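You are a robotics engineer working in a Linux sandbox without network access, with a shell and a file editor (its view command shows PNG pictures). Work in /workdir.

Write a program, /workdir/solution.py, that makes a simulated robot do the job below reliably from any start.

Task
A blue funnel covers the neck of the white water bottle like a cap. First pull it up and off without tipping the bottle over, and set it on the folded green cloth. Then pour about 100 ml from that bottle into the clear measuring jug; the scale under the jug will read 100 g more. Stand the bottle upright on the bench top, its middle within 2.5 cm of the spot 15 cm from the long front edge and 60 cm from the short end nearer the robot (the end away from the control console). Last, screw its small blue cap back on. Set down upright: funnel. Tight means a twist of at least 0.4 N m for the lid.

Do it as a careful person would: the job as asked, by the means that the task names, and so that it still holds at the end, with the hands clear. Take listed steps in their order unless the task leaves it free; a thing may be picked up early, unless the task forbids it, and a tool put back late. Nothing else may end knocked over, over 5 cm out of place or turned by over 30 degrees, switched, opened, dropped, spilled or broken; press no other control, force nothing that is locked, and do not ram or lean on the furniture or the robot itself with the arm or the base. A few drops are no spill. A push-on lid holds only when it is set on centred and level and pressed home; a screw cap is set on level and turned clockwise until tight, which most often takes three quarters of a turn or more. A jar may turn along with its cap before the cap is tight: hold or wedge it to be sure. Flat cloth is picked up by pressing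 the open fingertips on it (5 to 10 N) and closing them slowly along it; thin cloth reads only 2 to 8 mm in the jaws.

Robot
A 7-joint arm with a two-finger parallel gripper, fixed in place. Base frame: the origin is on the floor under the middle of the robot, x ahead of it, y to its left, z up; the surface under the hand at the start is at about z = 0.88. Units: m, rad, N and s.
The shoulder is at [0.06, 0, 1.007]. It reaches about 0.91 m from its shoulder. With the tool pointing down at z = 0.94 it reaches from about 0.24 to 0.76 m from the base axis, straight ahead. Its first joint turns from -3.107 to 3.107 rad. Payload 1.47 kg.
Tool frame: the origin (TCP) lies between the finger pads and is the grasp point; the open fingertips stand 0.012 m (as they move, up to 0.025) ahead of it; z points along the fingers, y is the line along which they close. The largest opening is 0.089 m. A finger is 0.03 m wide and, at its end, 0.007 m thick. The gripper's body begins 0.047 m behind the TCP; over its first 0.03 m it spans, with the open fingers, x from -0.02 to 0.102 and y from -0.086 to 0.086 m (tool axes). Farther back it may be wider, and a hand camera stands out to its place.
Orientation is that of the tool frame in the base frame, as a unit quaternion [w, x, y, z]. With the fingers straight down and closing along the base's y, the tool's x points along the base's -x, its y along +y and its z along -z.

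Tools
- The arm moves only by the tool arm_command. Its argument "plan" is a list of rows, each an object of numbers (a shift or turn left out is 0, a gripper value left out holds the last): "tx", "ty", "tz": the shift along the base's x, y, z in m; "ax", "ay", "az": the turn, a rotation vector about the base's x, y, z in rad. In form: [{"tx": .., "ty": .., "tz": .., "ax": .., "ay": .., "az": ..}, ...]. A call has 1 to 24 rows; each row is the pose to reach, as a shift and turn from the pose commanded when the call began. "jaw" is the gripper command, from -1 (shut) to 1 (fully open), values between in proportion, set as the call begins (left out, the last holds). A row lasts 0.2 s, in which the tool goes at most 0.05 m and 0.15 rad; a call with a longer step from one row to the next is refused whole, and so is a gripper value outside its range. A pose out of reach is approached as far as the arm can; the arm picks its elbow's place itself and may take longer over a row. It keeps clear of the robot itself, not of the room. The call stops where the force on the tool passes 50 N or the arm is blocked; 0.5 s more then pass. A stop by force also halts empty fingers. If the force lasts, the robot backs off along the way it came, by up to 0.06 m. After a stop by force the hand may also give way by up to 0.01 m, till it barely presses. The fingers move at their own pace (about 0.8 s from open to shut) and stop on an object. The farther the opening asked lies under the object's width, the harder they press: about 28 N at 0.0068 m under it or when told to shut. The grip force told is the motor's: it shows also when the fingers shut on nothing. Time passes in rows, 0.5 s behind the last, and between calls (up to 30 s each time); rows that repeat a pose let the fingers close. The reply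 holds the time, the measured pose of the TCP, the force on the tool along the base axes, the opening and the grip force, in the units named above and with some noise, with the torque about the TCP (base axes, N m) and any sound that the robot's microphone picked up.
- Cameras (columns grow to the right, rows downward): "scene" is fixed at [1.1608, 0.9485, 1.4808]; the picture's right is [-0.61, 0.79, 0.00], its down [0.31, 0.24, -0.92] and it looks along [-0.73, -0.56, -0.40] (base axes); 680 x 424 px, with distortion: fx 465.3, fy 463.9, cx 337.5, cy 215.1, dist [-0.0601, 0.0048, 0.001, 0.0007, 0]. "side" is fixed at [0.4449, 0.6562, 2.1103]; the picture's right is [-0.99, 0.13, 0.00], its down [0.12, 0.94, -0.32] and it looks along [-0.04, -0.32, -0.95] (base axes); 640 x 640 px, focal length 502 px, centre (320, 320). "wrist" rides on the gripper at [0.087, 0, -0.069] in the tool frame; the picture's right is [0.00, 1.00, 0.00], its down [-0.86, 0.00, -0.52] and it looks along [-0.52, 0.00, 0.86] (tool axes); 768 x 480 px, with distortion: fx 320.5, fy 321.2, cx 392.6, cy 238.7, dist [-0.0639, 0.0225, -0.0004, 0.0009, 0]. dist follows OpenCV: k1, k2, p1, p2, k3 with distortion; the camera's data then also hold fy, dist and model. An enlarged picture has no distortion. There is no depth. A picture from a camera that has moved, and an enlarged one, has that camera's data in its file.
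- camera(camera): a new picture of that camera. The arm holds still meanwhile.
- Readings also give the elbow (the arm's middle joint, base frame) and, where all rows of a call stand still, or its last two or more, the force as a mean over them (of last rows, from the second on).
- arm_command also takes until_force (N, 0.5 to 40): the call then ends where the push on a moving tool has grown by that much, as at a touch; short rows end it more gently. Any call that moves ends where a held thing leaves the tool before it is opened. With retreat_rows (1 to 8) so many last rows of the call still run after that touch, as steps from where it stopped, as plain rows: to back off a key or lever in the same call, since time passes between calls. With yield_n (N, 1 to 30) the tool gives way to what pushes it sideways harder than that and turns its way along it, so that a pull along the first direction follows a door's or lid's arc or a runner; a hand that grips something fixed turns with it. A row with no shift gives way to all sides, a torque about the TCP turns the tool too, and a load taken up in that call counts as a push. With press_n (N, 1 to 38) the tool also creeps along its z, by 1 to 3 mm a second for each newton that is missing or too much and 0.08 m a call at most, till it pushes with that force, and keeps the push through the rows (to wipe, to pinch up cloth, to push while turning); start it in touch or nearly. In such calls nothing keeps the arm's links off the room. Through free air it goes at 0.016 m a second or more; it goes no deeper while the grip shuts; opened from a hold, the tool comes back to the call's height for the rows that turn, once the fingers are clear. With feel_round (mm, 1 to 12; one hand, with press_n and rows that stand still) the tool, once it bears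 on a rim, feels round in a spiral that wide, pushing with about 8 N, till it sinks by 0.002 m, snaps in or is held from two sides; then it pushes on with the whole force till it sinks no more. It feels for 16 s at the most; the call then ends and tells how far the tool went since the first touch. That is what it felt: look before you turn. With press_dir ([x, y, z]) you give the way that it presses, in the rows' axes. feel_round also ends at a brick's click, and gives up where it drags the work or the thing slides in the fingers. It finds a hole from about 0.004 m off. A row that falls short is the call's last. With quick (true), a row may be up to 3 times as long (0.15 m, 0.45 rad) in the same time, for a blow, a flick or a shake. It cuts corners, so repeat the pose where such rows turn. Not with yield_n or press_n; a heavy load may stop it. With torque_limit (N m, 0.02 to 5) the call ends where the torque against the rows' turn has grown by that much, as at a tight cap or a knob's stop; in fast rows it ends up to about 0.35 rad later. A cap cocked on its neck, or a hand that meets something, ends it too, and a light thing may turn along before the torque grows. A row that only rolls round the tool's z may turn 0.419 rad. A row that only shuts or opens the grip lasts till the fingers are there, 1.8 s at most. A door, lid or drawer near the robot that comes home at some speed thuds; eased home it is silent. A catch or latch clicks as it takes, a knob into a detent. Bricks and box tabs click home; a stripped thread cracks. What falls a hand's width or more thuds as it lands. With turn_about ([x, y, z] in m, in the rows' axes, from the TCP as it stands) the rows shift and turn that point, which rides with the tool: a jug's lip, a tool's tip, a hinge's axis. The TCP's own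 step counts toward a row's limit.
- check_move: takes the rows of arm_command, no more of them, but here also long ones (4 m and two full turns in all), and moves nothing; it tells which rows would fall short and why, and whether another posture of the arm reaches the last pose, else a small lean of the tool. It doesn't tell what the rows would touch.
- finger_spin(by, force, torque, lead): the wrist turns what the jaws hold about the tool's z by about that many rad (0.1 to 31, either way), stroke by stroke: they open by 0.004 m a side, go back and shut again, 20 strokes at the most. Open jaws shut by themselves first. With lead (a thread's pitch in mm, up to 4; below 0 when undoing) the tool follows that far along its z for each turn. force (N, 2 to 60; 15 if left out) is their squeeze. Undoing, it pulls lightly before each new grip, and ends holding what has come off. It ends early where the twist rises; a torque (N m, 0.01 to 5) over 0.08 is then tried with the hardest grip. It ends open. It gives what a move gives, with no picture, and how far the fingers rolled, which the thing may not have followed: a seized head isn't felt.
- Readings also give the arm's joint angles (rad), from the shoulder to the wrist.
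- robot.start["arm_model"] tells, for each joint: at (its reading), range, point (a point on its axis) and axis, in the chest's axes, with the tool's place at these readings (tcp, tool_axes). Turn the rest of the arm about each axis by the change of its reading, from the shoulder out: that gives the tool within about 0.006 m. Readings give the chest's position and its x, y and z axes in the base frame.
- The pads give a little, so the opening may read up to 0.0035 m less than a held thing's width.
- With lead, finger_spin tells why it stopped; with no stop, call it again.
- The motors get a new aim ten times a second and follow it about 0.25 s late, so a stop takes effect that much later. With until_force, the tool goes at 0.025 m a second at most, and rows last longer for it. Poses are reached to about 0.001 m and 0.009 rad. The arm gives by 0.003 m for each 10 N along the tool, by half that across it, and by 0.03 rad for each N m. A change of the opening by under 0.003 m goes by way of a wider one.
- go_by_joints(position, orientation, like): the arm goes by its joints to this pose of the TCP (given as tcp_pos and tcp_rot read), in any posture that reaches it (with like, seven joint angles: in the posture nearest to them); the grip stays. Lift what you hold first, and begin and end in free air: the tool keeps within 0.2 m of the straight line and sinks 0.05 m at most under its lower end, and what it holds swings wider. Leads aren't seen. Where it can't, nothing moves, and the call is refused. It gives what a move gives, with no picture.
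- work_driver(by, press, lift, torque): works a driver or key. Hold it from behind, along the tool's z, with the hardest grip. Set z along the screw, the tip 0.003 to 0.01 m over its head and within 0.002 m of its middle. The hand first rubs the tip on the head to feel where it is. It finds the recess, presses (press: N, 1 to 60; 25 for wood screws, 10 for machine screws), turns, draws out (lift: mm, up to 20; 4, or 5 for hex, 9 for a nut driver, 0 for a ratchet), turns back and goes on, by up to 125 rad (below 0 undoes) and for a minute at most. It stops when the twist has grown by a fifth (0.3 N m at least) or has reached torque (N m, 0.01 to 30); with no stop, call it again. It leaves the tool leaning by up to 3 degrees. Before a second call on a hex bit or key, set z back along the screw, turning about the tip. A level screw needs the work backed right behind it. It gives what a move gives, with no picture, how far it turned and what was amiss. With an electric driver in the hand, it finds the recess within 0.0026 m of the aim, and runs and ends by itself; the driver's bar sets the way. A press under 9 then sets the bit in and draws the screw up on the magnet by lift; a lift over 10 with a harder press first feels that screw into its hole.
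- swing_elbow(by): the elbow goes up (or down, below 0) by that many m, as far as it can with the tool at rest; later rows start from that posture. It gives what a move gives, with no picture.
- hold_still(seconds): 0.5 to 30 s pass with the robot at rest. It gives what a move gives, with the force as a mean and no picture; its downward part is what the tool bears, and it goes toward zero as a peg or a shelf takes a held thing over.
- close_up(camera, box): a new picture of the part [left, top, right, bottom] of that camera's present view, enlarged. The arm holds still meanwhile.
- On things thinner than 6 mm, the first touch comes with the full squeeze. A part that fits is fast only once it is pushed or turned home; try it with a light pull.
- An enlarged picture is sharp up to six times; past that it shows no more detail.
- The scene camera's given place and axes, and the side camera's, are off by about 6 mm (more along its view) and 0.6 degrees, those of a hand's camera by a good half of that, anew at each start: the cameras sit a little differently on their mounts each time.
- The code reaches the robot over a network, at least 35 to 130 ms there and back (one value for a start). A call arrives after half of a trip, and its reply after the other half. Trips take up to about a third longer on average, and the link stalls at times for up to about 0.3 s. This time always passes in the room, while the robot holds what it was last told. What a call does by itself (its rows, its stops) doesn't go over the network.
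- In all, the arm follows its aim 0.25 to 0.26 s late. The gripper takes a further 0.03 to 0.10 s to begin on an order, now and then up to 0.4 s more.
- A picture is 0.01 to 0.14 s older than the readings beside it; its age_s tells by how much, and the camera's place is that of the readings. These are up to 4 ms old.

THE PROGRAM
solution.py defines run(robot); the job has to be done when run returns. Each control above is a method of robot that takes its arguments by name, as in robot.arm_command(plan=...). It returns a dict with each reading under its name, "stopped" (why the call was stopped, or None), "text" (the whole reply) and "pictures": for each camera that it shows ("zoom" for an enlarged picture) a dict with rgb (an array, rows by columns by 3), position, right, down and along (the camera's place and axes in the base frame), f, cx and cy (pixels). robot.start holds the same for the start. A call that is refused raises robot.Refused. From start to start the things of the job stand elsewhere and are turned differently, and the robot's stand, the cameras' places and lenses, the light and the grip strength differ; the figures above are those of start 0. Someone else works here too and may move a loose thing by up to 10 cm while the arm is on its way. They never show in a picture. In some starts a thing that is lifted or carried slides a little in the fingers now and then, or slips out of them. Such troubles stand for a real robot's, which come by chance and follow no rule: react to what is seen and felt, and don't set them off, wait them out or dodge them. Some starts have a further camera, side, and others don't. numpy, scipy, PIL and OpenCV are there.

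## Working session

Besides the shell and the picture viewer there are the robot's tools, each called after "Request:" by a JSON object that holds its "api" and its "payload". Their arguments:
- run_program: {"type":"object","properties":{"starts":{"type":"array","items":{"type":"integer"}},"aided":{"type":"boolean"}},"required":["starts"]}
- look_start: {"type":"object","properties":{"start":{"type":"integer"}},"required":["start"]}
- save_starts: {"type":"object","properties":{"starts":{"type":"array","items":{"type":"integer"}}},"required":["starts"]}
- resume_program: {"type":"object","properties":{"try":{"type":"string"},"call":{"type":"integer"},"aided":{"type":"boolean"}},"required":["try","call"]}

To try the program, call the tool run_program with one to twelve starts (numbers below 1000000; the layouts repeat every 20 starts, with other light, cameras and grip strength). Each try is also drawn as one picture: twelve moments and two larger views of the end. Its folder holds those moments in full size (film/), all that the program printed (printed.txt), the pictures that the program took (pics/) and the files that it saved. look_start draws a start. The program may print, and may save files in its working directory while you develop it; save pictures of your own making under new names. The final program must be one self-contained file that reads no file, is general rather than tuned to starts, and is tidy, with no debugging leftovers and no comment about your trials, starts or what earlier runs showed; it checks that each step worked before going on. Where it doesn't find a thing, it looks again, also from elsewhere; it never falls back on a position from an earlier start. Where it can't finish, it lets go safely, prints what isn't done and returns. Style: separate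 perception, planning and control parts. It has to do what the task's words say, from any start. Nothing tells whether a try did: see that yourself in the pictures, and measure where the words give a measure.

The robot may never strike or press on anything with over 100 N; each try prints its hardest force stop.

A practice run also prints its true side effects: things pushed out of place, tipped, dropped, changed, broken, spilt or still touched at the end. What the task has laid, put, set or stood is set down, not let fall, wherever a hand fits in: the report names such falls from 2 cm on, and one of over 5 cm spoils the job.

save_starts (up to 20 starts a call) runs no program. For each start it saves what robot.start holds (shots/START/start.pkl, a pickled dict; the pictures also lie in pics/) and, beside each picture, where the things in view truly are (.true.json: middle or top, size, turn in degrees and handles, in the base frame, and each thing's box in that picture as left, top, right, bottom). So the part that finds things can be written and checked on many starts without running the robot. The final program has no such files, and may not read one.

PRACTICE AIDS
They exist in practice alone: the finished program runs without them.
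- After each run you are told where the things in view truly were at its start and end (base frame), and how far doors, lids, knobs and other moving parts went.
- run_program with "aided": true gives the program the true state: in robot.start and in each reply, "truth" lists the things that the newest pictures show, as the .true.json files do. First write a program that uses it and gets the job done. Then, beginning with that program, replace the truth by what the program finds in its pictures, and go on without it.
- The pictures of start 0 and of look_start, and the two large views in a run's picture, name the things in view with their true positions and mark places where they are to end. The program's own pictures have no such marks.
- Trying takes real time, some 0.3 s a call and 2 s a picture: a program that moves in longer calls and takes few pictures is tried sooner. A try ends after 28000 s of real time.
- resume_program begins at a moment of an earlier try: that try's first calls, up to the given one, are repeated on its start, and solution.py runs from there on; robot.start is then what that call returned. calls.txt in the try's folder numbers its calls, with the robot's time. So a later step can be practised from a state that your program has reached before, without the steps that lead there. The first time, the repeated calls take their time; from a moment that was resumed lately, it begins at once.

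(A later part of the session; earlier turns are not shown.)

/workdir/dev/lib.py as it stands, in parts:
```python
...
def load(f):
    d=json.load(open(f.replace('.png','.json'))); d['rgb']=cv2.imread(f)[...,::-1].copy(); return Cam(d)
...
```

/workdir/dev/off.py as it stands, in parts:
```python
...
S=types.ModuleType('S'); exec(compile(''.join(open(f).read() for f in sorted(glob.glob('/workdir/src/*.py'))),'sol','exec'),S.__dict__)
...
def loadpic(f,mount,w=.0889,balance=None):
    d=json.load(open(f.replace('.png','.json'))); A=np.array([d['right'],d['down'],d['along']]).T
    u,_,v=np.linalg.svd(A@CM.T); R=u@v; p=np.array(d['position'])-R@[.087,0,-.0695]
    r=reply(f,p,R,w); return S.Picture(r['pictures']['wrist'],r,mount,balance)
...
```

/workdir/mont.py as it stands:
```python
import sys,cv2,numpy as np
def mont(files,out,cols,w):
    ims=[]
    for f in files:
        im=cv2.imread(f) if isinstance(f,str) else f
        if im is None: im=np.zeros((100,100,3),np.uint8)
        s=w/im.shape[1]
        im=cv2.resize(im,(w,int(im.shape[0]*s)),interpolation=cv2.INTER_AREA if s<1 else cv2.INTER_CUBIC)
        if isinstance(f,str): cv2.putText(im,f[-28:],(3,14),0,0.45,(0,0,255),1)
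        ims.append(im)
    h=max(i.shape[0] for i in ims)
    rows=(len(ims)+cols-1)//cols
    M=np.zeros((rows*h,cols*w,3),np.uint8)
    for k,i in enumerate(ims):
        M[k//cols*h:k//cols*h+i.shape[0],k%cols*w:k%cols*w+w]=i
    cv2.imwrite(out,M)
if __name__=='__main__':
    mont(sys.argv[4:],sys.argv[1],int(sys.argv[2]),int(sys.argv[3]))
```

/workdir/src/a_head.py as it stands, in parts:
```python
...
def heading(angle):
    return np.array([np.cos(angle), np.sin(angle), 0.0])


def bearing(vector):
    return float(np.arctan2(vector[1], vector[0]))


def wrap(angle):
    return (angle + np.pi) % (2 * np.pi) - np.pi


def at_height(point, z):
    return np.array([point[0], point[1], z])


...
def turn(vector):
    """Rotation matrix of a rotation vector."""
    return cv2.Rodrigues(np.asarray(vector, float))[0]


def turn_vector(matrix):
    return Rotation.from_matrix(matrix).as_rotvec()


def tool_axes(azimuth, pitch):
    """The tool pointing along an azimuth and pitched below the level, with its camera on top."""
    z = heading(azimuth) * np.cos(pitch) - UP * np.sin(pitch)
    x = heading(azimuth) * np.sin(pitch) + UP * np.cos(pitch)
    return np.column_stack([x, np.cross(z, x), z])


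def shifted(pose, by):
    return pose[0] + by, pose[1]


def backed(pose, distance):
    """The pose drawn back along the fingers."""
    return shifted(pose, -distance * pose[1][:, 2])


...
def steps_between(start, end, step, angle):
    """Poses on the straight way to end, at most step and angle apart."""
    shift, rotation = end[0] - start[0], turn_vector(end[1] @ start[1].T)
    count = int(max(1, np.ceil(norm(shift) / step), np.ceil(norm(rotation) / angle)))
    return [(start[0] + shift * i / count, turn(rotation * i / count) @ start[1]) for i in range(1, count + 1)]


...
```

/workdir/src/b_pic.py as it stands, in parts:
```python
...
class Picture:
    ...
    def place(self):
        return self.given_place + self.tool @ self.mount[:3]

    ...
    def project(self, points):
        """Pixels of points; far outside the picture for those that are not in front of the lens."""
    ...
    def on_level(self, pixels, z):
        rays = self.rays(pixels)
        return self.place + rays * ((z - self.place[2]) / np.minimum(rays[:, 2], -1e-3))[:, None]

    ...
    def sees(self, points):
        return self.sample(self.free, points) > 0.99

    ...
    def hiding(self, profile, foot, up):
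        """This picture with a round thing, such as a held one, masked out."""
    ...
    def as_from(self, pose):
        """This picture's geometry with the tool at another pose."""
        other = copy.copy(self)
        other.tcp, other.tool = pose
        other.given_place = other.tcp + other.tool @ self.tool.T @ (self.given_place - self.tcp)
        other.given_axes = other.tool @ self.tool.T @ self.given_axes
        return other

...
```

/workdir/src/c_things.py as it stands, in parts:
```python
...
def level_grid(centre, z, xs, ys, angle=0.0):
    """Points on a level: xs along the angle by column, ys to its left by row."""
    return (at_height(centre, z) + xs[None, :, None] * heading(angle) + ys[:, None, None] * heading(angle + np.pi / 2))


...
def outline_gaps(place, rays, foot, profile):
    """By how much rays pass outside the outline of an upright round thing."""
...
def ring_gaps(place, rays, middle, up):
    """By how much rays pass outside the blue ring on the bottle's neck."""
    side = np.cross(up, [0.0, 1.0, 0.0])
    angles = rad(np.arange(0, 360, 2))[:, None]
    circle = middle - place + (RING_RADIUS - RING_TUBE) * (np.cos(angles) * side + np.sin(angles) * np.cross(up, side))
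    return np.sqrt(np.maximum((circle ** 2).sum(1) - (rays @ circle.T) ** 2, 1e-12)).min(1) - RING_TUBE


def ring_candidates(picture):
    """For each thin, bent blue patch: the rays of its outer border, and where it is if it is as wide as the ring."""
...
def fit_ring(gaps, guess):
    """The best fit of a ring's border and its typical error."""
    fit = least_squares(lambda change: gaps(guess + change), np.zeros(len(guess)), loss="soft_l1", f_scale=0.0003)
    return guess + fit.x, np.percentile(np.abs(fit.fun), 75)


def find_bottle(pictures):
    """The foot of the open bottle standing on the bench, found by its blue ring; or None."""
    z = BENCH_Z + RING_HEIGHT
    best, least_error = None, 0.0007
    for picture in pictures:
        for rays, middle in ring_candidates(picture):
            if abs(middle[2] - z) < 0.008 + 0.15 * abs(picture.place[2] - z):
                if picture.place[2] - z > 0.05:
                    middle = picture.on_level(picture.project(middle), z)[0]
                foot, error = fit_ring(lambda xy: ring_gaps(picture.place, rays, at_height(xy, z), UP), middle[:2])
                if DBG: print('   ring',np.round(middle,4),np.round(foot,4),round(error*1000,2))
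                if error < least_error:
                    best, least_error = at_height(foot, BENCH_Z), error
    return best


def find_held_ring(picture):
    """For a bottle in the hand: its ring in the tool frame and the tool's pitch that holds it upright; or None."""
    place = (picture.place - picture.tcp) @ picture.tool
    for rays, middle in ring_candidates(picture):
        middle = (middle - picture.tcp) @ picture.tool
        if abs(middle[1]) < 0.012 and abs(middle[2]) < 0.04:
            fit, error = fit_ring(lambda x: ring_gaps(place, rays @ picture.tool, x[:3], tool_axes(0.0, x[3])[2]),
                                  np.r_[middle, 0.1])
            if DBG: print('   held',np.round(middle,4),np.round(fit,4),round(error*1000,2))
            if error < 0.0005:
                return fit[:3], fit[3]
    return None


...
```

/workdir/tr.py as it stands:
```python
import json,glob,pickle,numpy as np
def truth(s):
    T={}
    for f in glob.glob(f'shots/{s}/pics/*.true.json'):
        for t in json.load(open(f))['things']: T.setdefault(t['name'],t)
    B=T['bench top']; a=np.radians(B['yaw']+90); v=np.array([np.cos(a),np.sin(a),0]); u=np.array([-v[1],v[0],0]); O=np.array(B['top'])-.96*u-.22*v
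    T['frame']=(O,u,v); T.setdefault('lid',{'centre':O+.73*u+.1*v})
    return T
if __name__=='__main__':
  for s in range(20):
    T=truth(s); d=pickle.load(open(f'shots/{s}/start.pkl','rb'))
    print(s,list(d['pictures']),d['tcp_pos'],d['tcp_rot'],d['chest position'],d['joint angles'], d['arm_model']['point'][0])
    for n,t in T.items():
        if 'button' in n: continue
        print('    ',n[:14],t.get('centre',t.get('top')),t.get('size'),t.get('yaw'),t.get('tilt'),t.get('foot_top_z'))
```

View /workdir/v/a.png

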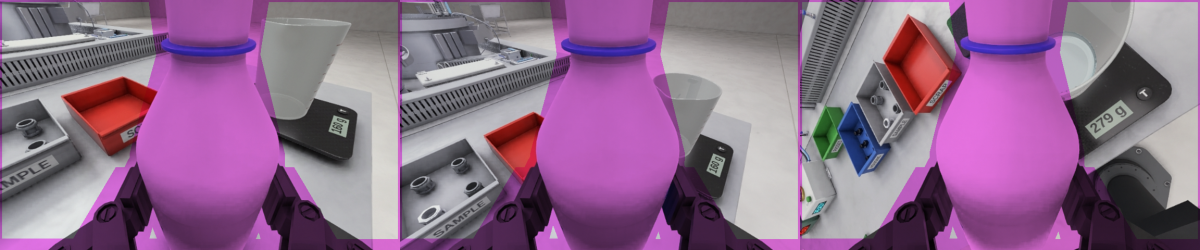

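```bash
cd /workdir; python3 - <<'E'
s=open('src/c_things.py').read()
a=s.index('def find_bottle'); b=s.index('def find_held_ring')
s=s[:a]+'''def find_bottle(pictures):
    """The foot of the open bottle standing on the bench, found by its blue ring; or None.

    From above, the ring's known height tells how far it is; from the side, its width does.
    """
    z = BENCH_Z + RING_HEIGHT
    best, least_error = None, 0.0007
    for picture in pictures:
        for rays, middle in ring_candidates(picture):
            drop = picture.place[2] - z
            if abs(middle[2] - z) < 0.008 + 0.15 * abs(drop):
                guess = picture.on_level(picture.project(middle), z)[0, :2] if drop > 0.08 else middle
                fit, error = fit_ring(lambda x: ring_gaps(picture.place, rays, np.r_[x, z][:3], UP), guess)
                if error < least_error:
                    best, least_error = at_height(fit, BENCH_Z), error
    return best


'''+s[b:]
open('src/c_things.py','w').write(s)
E
cat > src/d_plan.py <<'E'
# ======================================================================================
# Planning: where the arm can go
# ======================================================================================

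# Balls that fill the hand, in the tool frame: x, y, z and radius.
HAND_BALLS = np.array([[0, 0, -0.13, 0.045], [0, 0, -0.09, 0.04], [0.045, 0, -0.08, 0.03], [0.08, 0, -0.075, 0.028],
                       [0.075, 0.03, -0.075, 0.025], [0.075, -0.03, -0.075, 0.025],
                       [0, 0.055, -0.06, 0.028], [0, -0.055, -0.06, 0.028]])


@dataclass
class Room:
    """What the arm must keep off: the bench behind its front edge, and things as (middle of the top, radius)."""
    things: list
    corner: np.ndarray = None
    inward: np.ndarray = None

    def clearance(self, centres, radii):
        over = centres[:, 2] - BENCH_Z - SCALE_HEIGHT / 2
        before = -1.0 if self.corner is None else (self.corner - centres) @ self.inward
        gaps = [np.maximum(over, before)]
        for top, radius in self.things:
            beside, above = norm(centres[:, :2] - top[:2], axis=1) - radius, centres[:, 2] - top[2]
            gaps.append(np.hypot(np.maximum(beside, 0), np.maximum(above, 0)))
        return (np.min(gaps, axis=0) - radii).min()


class ArmModel:
    """The arm's kinematics, to judge routes (lists of poses joined by straight moves) before going them."""

    def __init__(self, start):
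        model, chest = start["arm_model"], np.array(start["chest position"])
        self.rest, self.limits = np.array(model["at"]), np.array(model["range"])
        self.points = np.array(model["point"]) + chest
        self.directions = np.array(model["axis"]) / norm(model["axis"], axis=1)[:, None]
        self.tcp, self.tool = np.array(model["tcp"]) + chest, np.array(model["tool_axes"]).T
        self.shoulder = self.points[1]

    def radial(self, point):
        return bearing(point - self.shoulder)

    def forward(self, joints):
        """The tool's pose, the joints' places and the Jacobian (turns weighted as at 0.3 m)."""
        rotation, shift = np.eye(3), np.zeros(3)
        points, directions = np.empty((7, 3)), np.empty((7, 3))
        for i, angle in enumerate(joints - self.rest):
            points[i], directions[i] = rotation @ self.points[i] + shift, rotation @ self.directions[i]
            rotation = rotation @ turn(self.directions[i] * angle)
            shift = points[i] - rotation @ self.points[i]
        tcp = rotation @ self.tcp + shift
        return (tcp, rotation @ self.tool), points, np.vstack([np.cross(directions, tcp - points).T, 0.3 * directions.T])

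    def solve(self, pose, joints, easing=0):
        """Joints for a pose, or None. For some rounds the elbow is eased upward and the joints off their limits."""
        for attempt in range(easing + 15):
            (tcp, tool), points, jacobian = self.forward(joints)
            error = np.r_[pose[0] - tcp, 0.3 * turn_vector(pose[1] @ tool.T)]
            if attempt >= easing and np.abs(error).max() < 1e-3:
                return joints
            inverse = jacobian.T @ np.linalg.inv(jacobian @ jacobian.T + 1e-4 * np.eye(6))
            change = inverse @ error
            if attempt < easing:
                wish = np.clip(joints, self.limits[:, 0] + 0.5, self.limits[:, 1] - 0.5) - joints
                wish[:3] += np.cross(jacobian[3:, :3].T / 0.3, points[3] - points[:3])[:, 2]
                change += wish - inverse @ jacobian @ wish
            change *= min(1.0, 0.4 / (np.abs(change).max() + 1e-9))
            joints = np.clip(joints + change, self.limits[:, 0] + 0.03, self.limits[:, 1] - 0.03)
        return None

    def postures(self, pose):
        """Elbow-up postures for a pose, with the wrist bent down, left and right."""
        found = []
        for side in (0, 1, -1):
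            joints = np.array([self.radial(pose[0]) + 0.6 * side, -0.2, 0.0, 2.0, -1.4 * side, 1.3, 0.0])
            tool = self.forward(joints)[0][1]
            joints[6] = bearing(tool.T @ pose[1][:, 0])
            joints = self.solve(pose, joints, easing=25)
            if joints is not None and all(np.abs(joints - other).max() > 0.5 for other in found):
                found.append(joints)
        return found

    def margin(self, joints, room):
        """1 or more for a posture well off the limits, the things and full stretch; 0 or less for one that won't do."""
        (tcp, tool), points, _ = self.forward(joints)
        elbow, wrist = points[3], points[5]
        centres = np.vstack([np.linspace(elbow, wrist, 6), points[6], tcp + HAND_BALLS[:, :3] @ tool.T])
        radii = np.r_[np.full(7, 0.055), HAND_BALLS[:, 3]]
        trunk = norm(centres[5:] - np.minimum(self.shoulder, at_height(self.shoulder, 0) + centres[5:, 2:] * UP), axis=1)
        return min(room.clearance(centres, radii) / 0.025, (trunk - radii[5:] - 0.08).min() / 0.03,
                   np.abs(self.limits - joints[:, None]).min() / 0.25, (joints[3] - 0.3) / 0.3)

    def follow(self, joints, route, room):
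        """The least margin along a route that begins in this posture."""
        least, pose = np.inf, self.forward(joints)[0]
        for goal in route:
            for pose in steps_between(pose, goal, 0.05, 0.2):
                joints = self.solve(pose, joints, easing=1)
                least = -1.0 if joints is None else min(least, self.margin(joints, room))
                if least <= 0:
                    return least
        return least

    def ranked(self, options, room, joints=None):
        """Of (choice, route) pairs in order of liking, those that will do, as (choice, route, first posture).

        Routes with ample margin come first. They begin in the given posture, or in any at their first pose.
        """
        tight = []
        for choice, route in options:
            for start in self.postures(route[0]) if joints is None else [joints]:
                margin = self.follow(start, route, room)
                if margin >= 1:
                    yield choice, route, start
                elif margin > 0:
                    tight.append((margin, (choice, route, start)))
        yield from (entry for _, entry in sorted(tight, key=lambda pair: -pair[0]))


# ======================================================================================
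# Planning: the poses of the job
# ======================================================================================

FUNNEL_GRIP_HEIGHT = 0.11
BOTTLE_GRIP_HEIGHT, BOTTLE_GRIP_PITCH, BOTTLE_CARRY_LIFT = 0.09, rad(5), 0.175
FINGERTIP = 0.0225
CAP_GRIP_HEIGHT = FINGERTIP + 0.004


def around(middle, *degrees):
    return [middle + rad(offset) for offset in degrees]


def raised(pose, z):
    return at_height(pose[0], max(pose[0][2], z)), pose[1]


def look_options(model, target, distance):
    """Poses that aim the tool, and so the camera, at a target."""
    for pitch in rad([60, 75, 45, 30]):
        for azimuth in around(model.radial(target), 0, 25, -25):
            yield backed((target, tool_axes(azimuth, pitch)), distance)


def funnel_grip(foot, azimuth, pitch):
    return foot + UP * FUNNEL_GRIP_HEIGHT, tool_axes(azimuth, pitch)


def funnel_pick_options(model, foot, cloth):
    """Grips on the spout, each with the way there and on to the cloth."""
    for pitch in rad([40, 33, 47, 26, 55]):
        for azimuth in around(model.radial(foot), 0, -20, 20, -40, 40):
            grip = funnel_grip(foot, azimuth, pitch)
            lifted = shifted(grip, UP * 0.088)
            yield grip, [backed(grip, 0.17), grip, lifted] + funnel_way_down(cloth, model.radial(cloth), pitch, lifted[0][2])


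def funnel_way_down(cloth, azimuth, pitch, carry_z):
    """From where the cloth shows beyond the held funnel, to just over the cloth."""
    over = funnel_grip(cloth + UP * 0.02, azimuth, pitch)
    return [raised(shifted(over, -0.2 * heading(azimuth)), carry_z), shifted(over, UP * 0.04 - 0.03 * heading(azimuth)), over]


@dataclass
class BottleHold:
    """How the bottle sits in the hand: its ring in the tool frame, and the tool's pitch that holds it upright."""
    ring: np.ndarray
    pitch: float

    @classmethod
    def intended(cls):
        ring = UP * (RING_HEIGHT - BOTTLE_GRIP_HEIGHT) + 0.004 * heading(0.0)
        return cls(ring @ tool_axes(0.0, BOTTLE_GRIP_PITCH), BOTTLE_GRIP_PITCH)

    def upright(self, foot, azimuth):
        axes = tool_axes(azimuth, self.pitch)
        return foot + UP * RING_HEIGHT - axes @ self.ring, axes

    def tilted(self, lip, azimuth, toward, tilt):
        tip = turn(np.cross(UP, heading(toward)) * tilt)
        axes = tip @ tool_axes(azimuth, self.pitch)
        ring = lip - tip @ (UP * (BOTTLE_HEIGHT - RING_HEIGHT) + NECK_RADIUS * heading(toward))
        return ring - axes @ self.ring, axes

    def masked(self, picture):
        up = picture.tool @ tool_axes(0.0, self.pitch)[2]
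        return picture.hiding(BOTTLE_PROFILE, picture.tcp + picture.tool @ self.ring - up * RING_HEIGHT, up)


@dataclass
class Pour:
    """A way to pour: the bottle tips along toward, while the tool points to one side of that, along azimuth."""
    jug: np.ndarray
    front: np.ndarray
    toward: float
    azimuth: float

    def pose(self, hold, tilt):
        stages = rad([0, 45, 60, 70])
        over = 0.048 + np.interp(tilt, stages, [0.15, 0.08, 0.025, 0.0])
        short = 0.012 + np.interp(tilt, stages, [0.1, 0.05, 0.0, 0.0])
        lip = self.jug + 0.018 * self.front - short * heading(self.toward) + over * UP
        return hold.tilted(lip, self.azimuth, self.toward, tilt)

    def way(self, hold, start, end):
        count = int(np.ceil(abs(end - start) / rad(10)))
        return [self.pose(hold, tilt) for tilt in np.linspace(start, end, max(count, 1) + 1)[1:]]

    def lookout(self, hold):
        """Where the jug shows beside the upright bottle."""
        side = self.azimuth + rad(60) * np.sign(self.toward - self.azimuth)
        return hold.upright(at_height(self.jug - 0.2 * heading(side), BENCH_Z + BOTTLE_CARRY_LIFT), self.azimuth)

    def route(self, hold):
        return [self.lookout(hold), self.pose(hold, 0.0)] + self.way(hold, 0.0, rad(95))

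    def shows(self, hold, picture, display):
        """Whether the display's digits stay in view past the bottle and the jug while the water runs."""
        middle, along = display
        digits = level_grid(middle, middle[2], np.array([-0.031, 0.014]), np.array([-0.012, 0.014]), along)
        for tilt in rad([76, 88]):
            view = hold.masked(picture.as_from(self.pose(hold, tilt)))
            rays = view.rays(view.project(digits))
            if not view.sees(digits).all() or outline_gaps(view.place, rays, self.jug - UP * JUG_HEIGHT, JUG_PROFILE).min() < 0:
                return False
        return True


def pour_options(hold, jug, display, picture):
    """Ways to pour from the display's side of the scale, first those that keep the display in view."""
    front = -heading(display[1] + np.pi / 2)
    pours = [Pour(jug, front, toward, toward + side) for side in rad([28, 20, 36, 45])
             for toward in around(bearing(-front), -55, -45, -65, -75, -35, -85, -95)]
    pours.sort(key=lambda pour: not pour.shows(hold, picture, display))
    return [(pour, pour.route(hold)) for pour in pours]


def bottle_azimuths(model, foot):
    return around(model.radial(foot), -55, -45, -65, -35, -75, -25, -85, -10, -100)


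def bottle_pick_options(model, foot, onward):
    """Side grips on the bottle, each with the way there, up, and along an onward route."""
    for azimuth in bottle_azimuths(model, foot):
        grip = BottleHold.intended().upright(foot, azimuth)
        near = backed(grip, 0.075)
        above = shifted(backed(grip, 0.11), UP * 0.2)
        yield grip, [above, near, grip, shifted(grip, UP * BOTTLE_CARRY_LIFT)] + onward


def bottle_put_options(model, hold, foot):
    """Ways to stand the held bottle at a place and to leave it."""
    for azimuth in bottle_azimuths(model, foot):
        pose = hold.upright(foot, azimuth)
        yield pose, [shifted(pose, UP * BOTTLE_CARRY_LIFT), pose, backed(pose, 0.08), shifted(backed(pose, 0.11), UP * 0.2)]


def cap_grip(foot, azimuth, pitch=np.pi / 2):
    """The pose for the cap; with a leaning tool, the fingertips' lower corners keep the same height."""
    axes = tool_axes(azimuth, pitch)
    return foot + UP * (CAP_GRIP_HEIGHT - FINGERTIP + 0.01 * np.cos(pitch)) - FINGERTIP * axes[:, 2] + 0.004 * np.cos(pitch) * heading(azimuth), axes


E
cat > dev/t19.py <<'E'
from off import *
from off import S
rad=np.radians
pic=loadpic('/workdir/runs/004_start0/pics/069_wrist.png',np.zeros(6),.071)
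for s in map(int,sys.argv[1:]):
    T=truth(s); O,u,v=T['frame']; M=S.ArmModel(pickle.load(open(f'/workdir/shots/{s}/start.pkl','rb'))); t=time.time()
    B=S.at_height(T['rinse water bottle']['centre'],.88); C=S.at_height(T['folded cleaning cloth']['centre'],.9); J=O+.26*u+.158*v+.163*S.UP; G=O+.6*u+.15*v
    disp=(O+.26*u+.054*v+.018*S.UP,S.bearing(-u)); av=S.bearing(v)
    jug=(J,.072); bot=(B+S.UP*.188,.036); fun=(C+S.UP*.125,.04)
    def first(opts,room,q=None):
        for ch,route,q0 in M.ranked(opts,room,q): return ch,route,q0,round(M.follow(q0,route,room),1)
    room=S.Room([jug,bot],O,v); f=first(S.funnel_pick_options(M,B+S.UP*.127,C),room)
    pa=lambda P,c:(round(np.degrees(S.wrap(S.bearing(P[1][:,2])-M.radial(c)))),round(np.degrees(np.arcsin(-P[1][2,2]))))
    out=[s,'fun',f and (pa(f[0],B),f[3])]
    H=S.BottleHold.intended(); room=S.Room([jug,fun],O,v); po=S.pour_options(H,J,disp,pic); p=first(po,room)
    out+=['pour',sum(x.shows(H,pic,disp) for x,_ in po),p and (round(np.degrees(S.wrap(p[0].toward-av))),round(np.degrees(p[0].azimuth-p[0].toward)),p[0].shows(H,pic,disp),p[3],np.round(p[2],1))]
    if p:
        g=first(S.bottle_pick_options(M,B,p[1]),room); out+=['grip',g and (pa(g[0],B)[0],g[3],np.round(g[2],1))]
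        g=first(S.bottle_put_options(M,H,G),room,p[2]); out+=['put',g and (pa(g[0],G)[0],g[3])]
    print(*out,round(time.time()-t,1),flush=True)
E
(python3 dev/t19.py 0 1 2 3 4 5 6 7 8 9 > v/o1.txt 2>&1 & python3 dev/t19.py 10 11 12 13 14 15 16 17 18 19 > v/o2.txt 2>&1; wait); cat v/o1.txt v/o2.txt | sed 's/np.float64//g; s/array//g'
```

```text
0 fun ((0, 40), (2.0)) pour 11 (-55, 28, True, (1.4), ([ 0. , -0.5,  0.5,  2.5, -1.6,  0.9,  2.1])) grip (-55, (1.3), ([ 0.5, -0.3,  0.6,  2.2, -1.3,  1.6,  2. ])) put (-55, (1.6)) 1.0
1 fun ((0, 40), (1.4)) pour 11 (-65, 28, True, (1.4), ([ 0.1, -0.4,  0.5,  2.4, -1.5,  1.2,  2.1])) grip (-55, (1.4), ([ 0.7, -0.2,  0.6,  2.2, -1.3,  1.6,  2. ])) put (-55, (1.6)) 1.4
2 fun ((0, 40), (2.7)) pour 11 (-55, 28, True, (1.3), ([-0.6, -0.5,  0.9,  2.3,  2.7,  0.4, -2.4])) grip (-10, (0.6), ([-0.1, -0.9,  0.5,  2.9, -0.1, -0.4,  0.5])) put (-55, (0.1)) 3.9
3 fun ((0, 40), (2.6)) pour 11 (-55, 28, True, (1.4), ([ 0.2, -0.4,  0.1,  2.8,  0. , -0.8,  0. ])) grip None put None 3.6
4 fun ((0, 40), (1.5)) pour 11 (-35, 45, True, (1.1), ([-1.4, -1.1, -0.1,  2.9,  1.4,  1.6, -1.8])) grip None put None 4.6
5 fun ((0, 40), (2.1)) pour 11 (-55, 28, True, (1.4), ([-1.1, -0.9,  0.8,  2.6,  2.7,  0.2, -2.1])) grip (-75, (0.1), ([-1.7, -1. ,  1.8,  1.3,  2.6, -1.5, -1.5])) put (-35, (0.4)) 3.3
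6 fun ((0, 40), (2.2)) pour 11 (-55, 28, True, (1.3), ([-0.3, -0.6,  0.6,  2.5, -1.7,  0.6,  2.2])) grip (-55, (1.3), ([ 0.4, -0.3,  0.5,  2.3, -1.3,  1.7,  2. ])) put (-55, (1.6)) 1.0
7 fun ((0, 40), (2.6)) pour 11 (-55, 28, True, (1.5), ([-0.2, -0.3,  0.8,  2.7,  0.3, -0.7,  0. ])) grip (-75, (0.3), ([-1.3, -1. ,  1.9,  1. ,  2.6, -1.6, -1.6])) put (-25, (0.5)) 3.0
8 fun ((0, 40), (2.3)) pour 11 (-65, 28, True, (1.1), ([ 0. , -0.5,  0.4,  2.5, -1.5,  1. ,  2.1])) grip (-55, (1.1), ([ 0.8, -0.3,  0.6,  2.3, -1.3,  1.6,  2. ])) put (-55, (1.6)) 1.3
9 fun ((0, 40), (1.7)) pour 11 (-55, 28, True, (1.2), ([ 0.5, -0.5, -0.4,  2.8, -0.2, -0.7, -0. ])) grip None put None 2.4
10 fun ((0, 40), (1.7)) pour 11 (-65, 28, True, (1.1), ([ 0. , -0.5,  0.4,  2.5, -1.5,  1. ,  2.1])) grip (-55, (1.1), ([ 0.6, -0.4,  0.4,  2.4, -1.2,  1.8,  2. ])) put (-55, (1.6)) 1.3
11 fun ((0, 40), (2.0)) pour 11 (-65, 28, True, (1.6), ([ 0.9, -0.6, -0.1,  2.6, -2. ,  0.7,  2.2])) grip (-55, (1.6), ([ 1. , -0.4,  0.5,  2.3, -1.2,  1.7,  2. ])) put (-55, (1.6)) 1.6
12 fun ((0, 40), (2.5)) pour 11 (-55, 28, True, (1.5), ([-1. , -0.5,  0.5,  2.5, -1.7,  0.7,  2.2])) grip (-55, (1.5), ([-0.5, -0.2,  0.7,  2.2, -1.3,  1.6,  2. ])) put (-55, (1.6)) 1.0
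13 fun ((0, 40), (2.3)) pour 11 (-65, 28, True, (1.6), ([ 0.9, -0.6, -0.1,  2.6, -2. ,  0.7,  2.2])) grip (-55, (1.6), ([ 0.9, -0.3,  0.5,  2.3, -1.3,  1.6,  2. ])) put (-55, (1.6)) 1.8
14 fun ((0, 40), (1.9)) pour 11 (-55, 28, True, (1.2), ([ 0.3, -0.5,  0.4,  2.5, -1.5,  1.1,  2. ])) grip (-55, (1.2), ([ 0.7, -0.4,  0.5,  2.3, -1.2,  1.7,  2. ])) put (-55, (1.6)) 1.2
15 fun ((0, 40), (2.2)) pour 11 (-65, 28, True, (1.1), ([ 0. , -0.5,  0.4,  2.5, -1.5,  1. ,  2.1])) grip (-55, (1.1), ([ 0.7, -0.3,  0.5,  2.3, -1.2,  1.7,  2. ])) put (-55, (1.6)) 1.8
16 fun ((0, 40), (2.3)) pour 11 (-65, 28, True, (1.4), ([ 0.1, -0.4,  0.5,  2.4, -1.5,  1.2,  2.1])) grip (-55, (1.4), ([ 0.6, -0.3,  0.6,  2.2, -1.3,  1.6,  2. ])) put (-55, (1.6)) 1.3
17 fun ((0, 40), (2.5)) pour 11 (-55, 28, True, (1.4), ([ 0.2, -0.4,  0.1,  2.8,  0. , -0.8,  0. ])) grip None put None 3.5
18 fun ((0, 40), (2.7)) pour 11 (-55, 28, True, (1.3), ([-0.3, -0.6,  0.6,  2.5, -1.7,  0.6,  2.2])) grip (-55, (1.3), ([ 0.5, -0.2,  0.7,  2.2, -1.3,  1.6,  2. ])) put (-55, (1.6)) 1.2
19 fun ((0, 40), (2.7)) pour 11 (-55, 28, True, (1.9), ([-0.4, -0.4,  0.6,  2.4, -1.8,  0.6,  2.2])) grip (-55, (1.6), ([ 0.3, -0.1,  0.7,  2.1, -1.4,  1.6,  2. ])) put (-55, (1.6)) 1.1
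```

```bash
cd /workdir; cat > dev/t20.py <<'E'
from off import *
rad=np.radians
pic=loadpic('/workdir/runs/004_start0/pics/069_wrist.png',np.zeros(6),.071); H=S.BottleHold.intended()
psis=range(-115,116,10); print('      ',''.join('%5d'%p for p in psis))
T=truth(0); O,u,v=T['frame']; J=O+.26*u+.158*v+.163*S.UP; disp=(O+.26*u+.054*v+.018*S.UP,S.bearing(-u)); av=S.bearing(v)
for al in (-60,-45,-36,-28,-20,-10,0,10,20,28,36,45,60):
    print('%5d '%al,''.join('%5s'%('X' if S.Pour(J,-v,av+rad(p),av+rad(p+al)).shows(H,pic,disp) else '.') for p in psis))
E
python3 dev/t20.py
```

```text
        -115 -105  -95  -85  -75  -65  -55  -45  -35  -25  -15   -5    5   15   25   35   45   55   65   75   85   95  105  115
  -60      .    .    .    .    .    .    .    .    .    .    .    X    .    .    .    .    .    .    .    .    .    .    .    .
  -45      .    .    .    .    .    .    .    .    .    .    .    X    X    X    X    .    .    .    .    .    .    .    .    .
  -36      .    .    .    .    .    .    .    .    .    .    .    .    X    X    X    X    X    .    .    .    .    .    .    .
  -28      .    .    .    .    .    .    .    .    .    .    .    .    .    .    X    X    X    X    .    .    .    .    .    .
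  -20      .    .    .    .    .    .    .    .    .    .    .    .    .    .    .    X    X    X    .    .    .    .    .    .
  -10      .    .    .    .    .    .    .    .    .    .    .    .    .    .    .    .    .    .    .    .    .    .    .    .
    0      .    .    .    .    .    .    .    .    .    .    .    .    .    .    .    .    .    .    .    .    .    .    .    .
   10      .    .    .    .    .    .    .    .    .    .    .    .    .    .    .    .    .    .    .    .    .    .    .    .
   20      .    .    .    .    .    X    X    X    .    .    .    .    .    .    .    .    .    .    .    .    .    .    .    .
   28      .    .    .    .    .    X    X    X    X    .    .    .    .    .    .    .    .    .    .    .    .    .    .    .
   36      .    .    .    .    .    .    X    X    X    X    X    .    .    .    .    .    .    .    .    .    .    .    .    .
   45      .    .    .    .    .    .    .    .    X    X    X    X    X    .    .    .    .    .    .    .    .    .    .    .
   60      .    .    .    .    .    .    .    .    .    .    .    X    X    .    .    .    .    .    .    .    .    .    .    .
```

```bash
cd /workdir; python3 - <<'E'
s=open('src/d_plan.py').read()
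a=s.index('    def follow'); b=s.index('# ====',a)
s=s[:a]+'''    def follow(self, joints, route, room):
        """The least margin along a route that begins in this posture, and the last posture."""
        least, pose = np.inf, self.forward(joints)[0]
        for goal in route:
            for pose in steps_between(pose, goal, 0.05, 0.2):
                joints = self.solve(pose, joints, easing=1)
                least = -1.0 if joints is None else min(least, self.margin(joints, room))
                if least <= 0:
                    return least, None
        return least, joints

    def judged(self, options, room, joints=None):
        """Each (choice, route) as a Way, begun in the given posture or else in each posture at its first pose."""
        for choice, route in options:
            for first in self.postures(route[0]) if joints is None else [joints]:
                margin, last = self.follow(first, route, room)
                yield Way(choice, route, margin, first, last)


def best_first(ways):
    """The ways that will do: those with ample margin in the given order, then the rest by their margin."""
    tight = []
    for way in ways:
        if way.margin >= 1:
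            yield way
        elif way.margin > 0:
            tight.append(way)
    yield from sorted(tight, key=lambda way: -way.margin)


'''+s[b:]
s=s.replace('''class ArmModel:''','''@dataclass
class Way:
    """A route (poses joined by straight moves) that serves a choice, with its least margin and its end postures."""
    choice: object
    route: list
    margin: float
    first: np.ndarray
    last: np.ndarray


class ArmModel:''').replace('''to judge routes (lists of poses joined by straight moves) before going them''','to judge routes before going them')
a=s.index('def pour_options'); b=s.index('def cap_grip')
s=s[:a]+'''def pour_options(hold, jug, display, picture):
    """Ways to pour from the display's side of the scale, first those that keep the display in view."""
    front = -heading(display[1] + np.pi / 2)
    angles = [(-55, 28), (-65, 28), (-45, 28), (-65, 20), (-35, 36), (-25, 40), (-15, 45), (5, -42), (-5, -50), (20, -40),
              (40, -28), (-75, 28), (-85, 28)]
    pours = [Pour(jug, front, *around(bearing(-front), toward, toward + side)) for toward, side in angles]
    pours.sort(key=lambda pour: not pour.shows(hold, picture, display))
    return [(pour, pour.route(hold)) for pour in pours]


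def bottle_put_options(model, hold, foot):
    """Ways to stand the held bottle at a place and to leave it; gone backwards, they pick it up."""
    for azimuth in around(model.radial(foot), -55, 55, -40, 40, -70, 70, -25, 25, -85, 85, 0):
        pose = hold.upright(foot, azimuth)
        yield pose, [shifted(pose, UP * BOTTLE_CARRY_LIFT), pose, backed(pose, 0.075), shifted(backed(pose, 0.11), UP * 0.22)]


def bottle_pick_ways(model, room, foot, spot, pours):
    """Ways to the bottle from which the arm can go on, without a change of posture, to a pour and to the spot."""
    hold = BottleHold.intended()
    for pour in model.judged(pours, room):
        if pour.margin > 0:
            pick, put = [next(best_first(model.judged(bottle_put_options(model, hold, place), room, pour.first)), None)
                         for place in (foot, spot)]
            if pick and put:
                yield Way(pick.choice, pick.route[::-1] + pour.route + [pour.route[0]] + put.route,
                          min(pour.margin, pick.margin, put.margin), pick.last, put.last)


'''+s[b:]
open('src/d_plan.py','w').write(s)
E
cat > dev/t19.py <<'E'
from off import *
rad=np.radians
pic=loadpic('/workdir/runs/004_start0/pics/069_wrist.png',np.zeros(6),.071)
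for s in map(int,sys.argv[1:]):
    T=truth(s); O,u,v=T['frame']; M=S.ArmModel(pickle.load(open(f'/workdir/shots/{s}/start.pkl','rb'))); t=time.time()
    B=S.at_height(T['rinse water bottle']['centre'],.88); C=S.at_height(T['folded cleaning cloth']['centre'],.9); J=O+.26*u+.158*v+.163*S.UP; G=O+.6*u+.15*v
    disp=(O+.26*u+.054*v+.018*S.UP,S.bearing(-u)); av=S.bearing(v)
    jug=(J,.072); bot=(B+S.UP*.188,.036); fun=(C+S.UP*.125,.04)
    H=S.BottleHold.intended(); room=S.Room([jug,fun],O,v); po=S.pour_options(H,J,disp,pic)
    w=next(S.best_first(S.bottle_pick_ways(M,room,B,G,po)),None)
    if w is None: print(s,None); continue
    p=[x for x,r in po if r[0] is w.route[4]][0]; rel=lambda P,c:round(np.degrees(S.wrap(S.bearing(P[1][:,2])-M.radial(c))))
    print(s,'grip',rel(w.choice,B),'pour',round(np.degrees(S.wrap(p.toward-av))),round(np.degrees(p.azimuth-p.toward)),p.shows(H,pic,disp),'put',rel(w.route[-1],G),round(w.margin,1),round(M.follow(w.first,w.route,room)[0],1),np.round(w.first,1),round(time.time()-t,1),flush=True)
E
(python3 dev/t19.py 0 1 2 3 4 5 6 7 8 9 > v/o1.txt 2>&1 & python3 dev/t19.py 10 11 12 13 14 15 16 17 18 19 > v/o2.txt 2>&1; wait); cat v/o1.txt v/o2.txt
```

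```text
0 grip -55 pour -55 28 True put -55 1.4 1.4 [ 0.2 -0.4  0.8  2.2 -1.2  1.5  1.9] 0.4
1 grip -55 pour -65 28 True put -55 1.4 1.4 [ 0.4 -0.3  0.8  2.2 -1.3  1.5  1.9] 1.8
2 grip 55 pour -55 28 True put 55 1.3 0.9 [-0.5 -0.1  0.2  2.1  1.4  1.7 -2. ] 0.6
3 grip 40 pour -55 28 True put 55 1.4 1.0 [-0.3 -0.5 -0.1  2.4  1.5  1.4 -1.9] 1.6
4 grip 55 pour -25 40 True put 55 1.5 1.4 [-1.2 -0.4  0.1  2.3  1.3  2.1 -2. ] 3.6
5 grip 55 pour -55 28 True put 55 1.4 -1.0 [-0.5 -0.3 -0.3  2.3  1.3  1.8 -2. ] 1.4
6 grip -55 pour -55 28 True put -55 1.3 1.3 [-0.1 -0.5  0.8  2.3 -1.1  1.5  1.9] 0.6
7 grip 55 pour -55 28 True put 55 1.3 -1.0 [-0.3 -0.2  0.1  2.2  1.4  1.8 -2. ] 1.4
8 grip -55 pour -65 28 True put -55 1.1 1.1 [ 0.5 -0.4  0.8  2.2 -1.2  1.5  1.9] 1.1
9 grip 55 pour -55 28 True put 55 1.6 1.6 [ 0.2 -0.5 -0.6  2.3  1.1  1.7 -1.9] 1.4
10 grip -55 pour -65 28 True put -55 1.1 1.1 [ 0.4 -0.5  0.6  2.3 -1.1  1.7  1.9] 1.3
11 grip -55 pour -65 28 True put -55 1.6 1.6 [ 1.  -0.4  0.4  2.3 -1.2  1.7  1.9] 1.6
12 grip -55 pour -55 28 True put -55 1.5 1.5 [-0.9 -0.3  0.9  2.1 -1.2  1.5  1.9] 0.4
13 grip -55 pour -65 28 True put -55 1.6 1.6 [ 1.  -0.3  0.4  2.2 -1.3  1.7  2. ] 1.2
14 grip -55 pour -55 28 True put -55 1.2 1.2 [ 0.5 -0.5  0.6  2.3 -1.2  1.7  1.9] 0.5
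15 grip -55 pour -65 28 True put -55 1.1 1.1 [ 0.4 -0.4  0.7  2.3 -1.2  1.5  1.9] 1.0
16 grip -55 pour -65 28 True put -55 1.4 1.4 [ 0.4 -0.4  0.7  2.2 -1.2  1.5  1.9] 1.5
17 grip 40 pour -55 28 True put 55 1.4 1.1 [-0.3 -0.6 -0.2  2.5  1.4  1.4 -1.9] 1.5
18 grip -55 pour -55 28 True put -55 1.3 1.3 [ 0.  -0.4  1.   2.2 -1.2  1.4  1.9] 0.5
19 grip -55 pour -55 28 True put -55 1.6 1.6 [-0.2 -0.3  1.1  2.1 -1.3  1.4  1.9] 0.5
```

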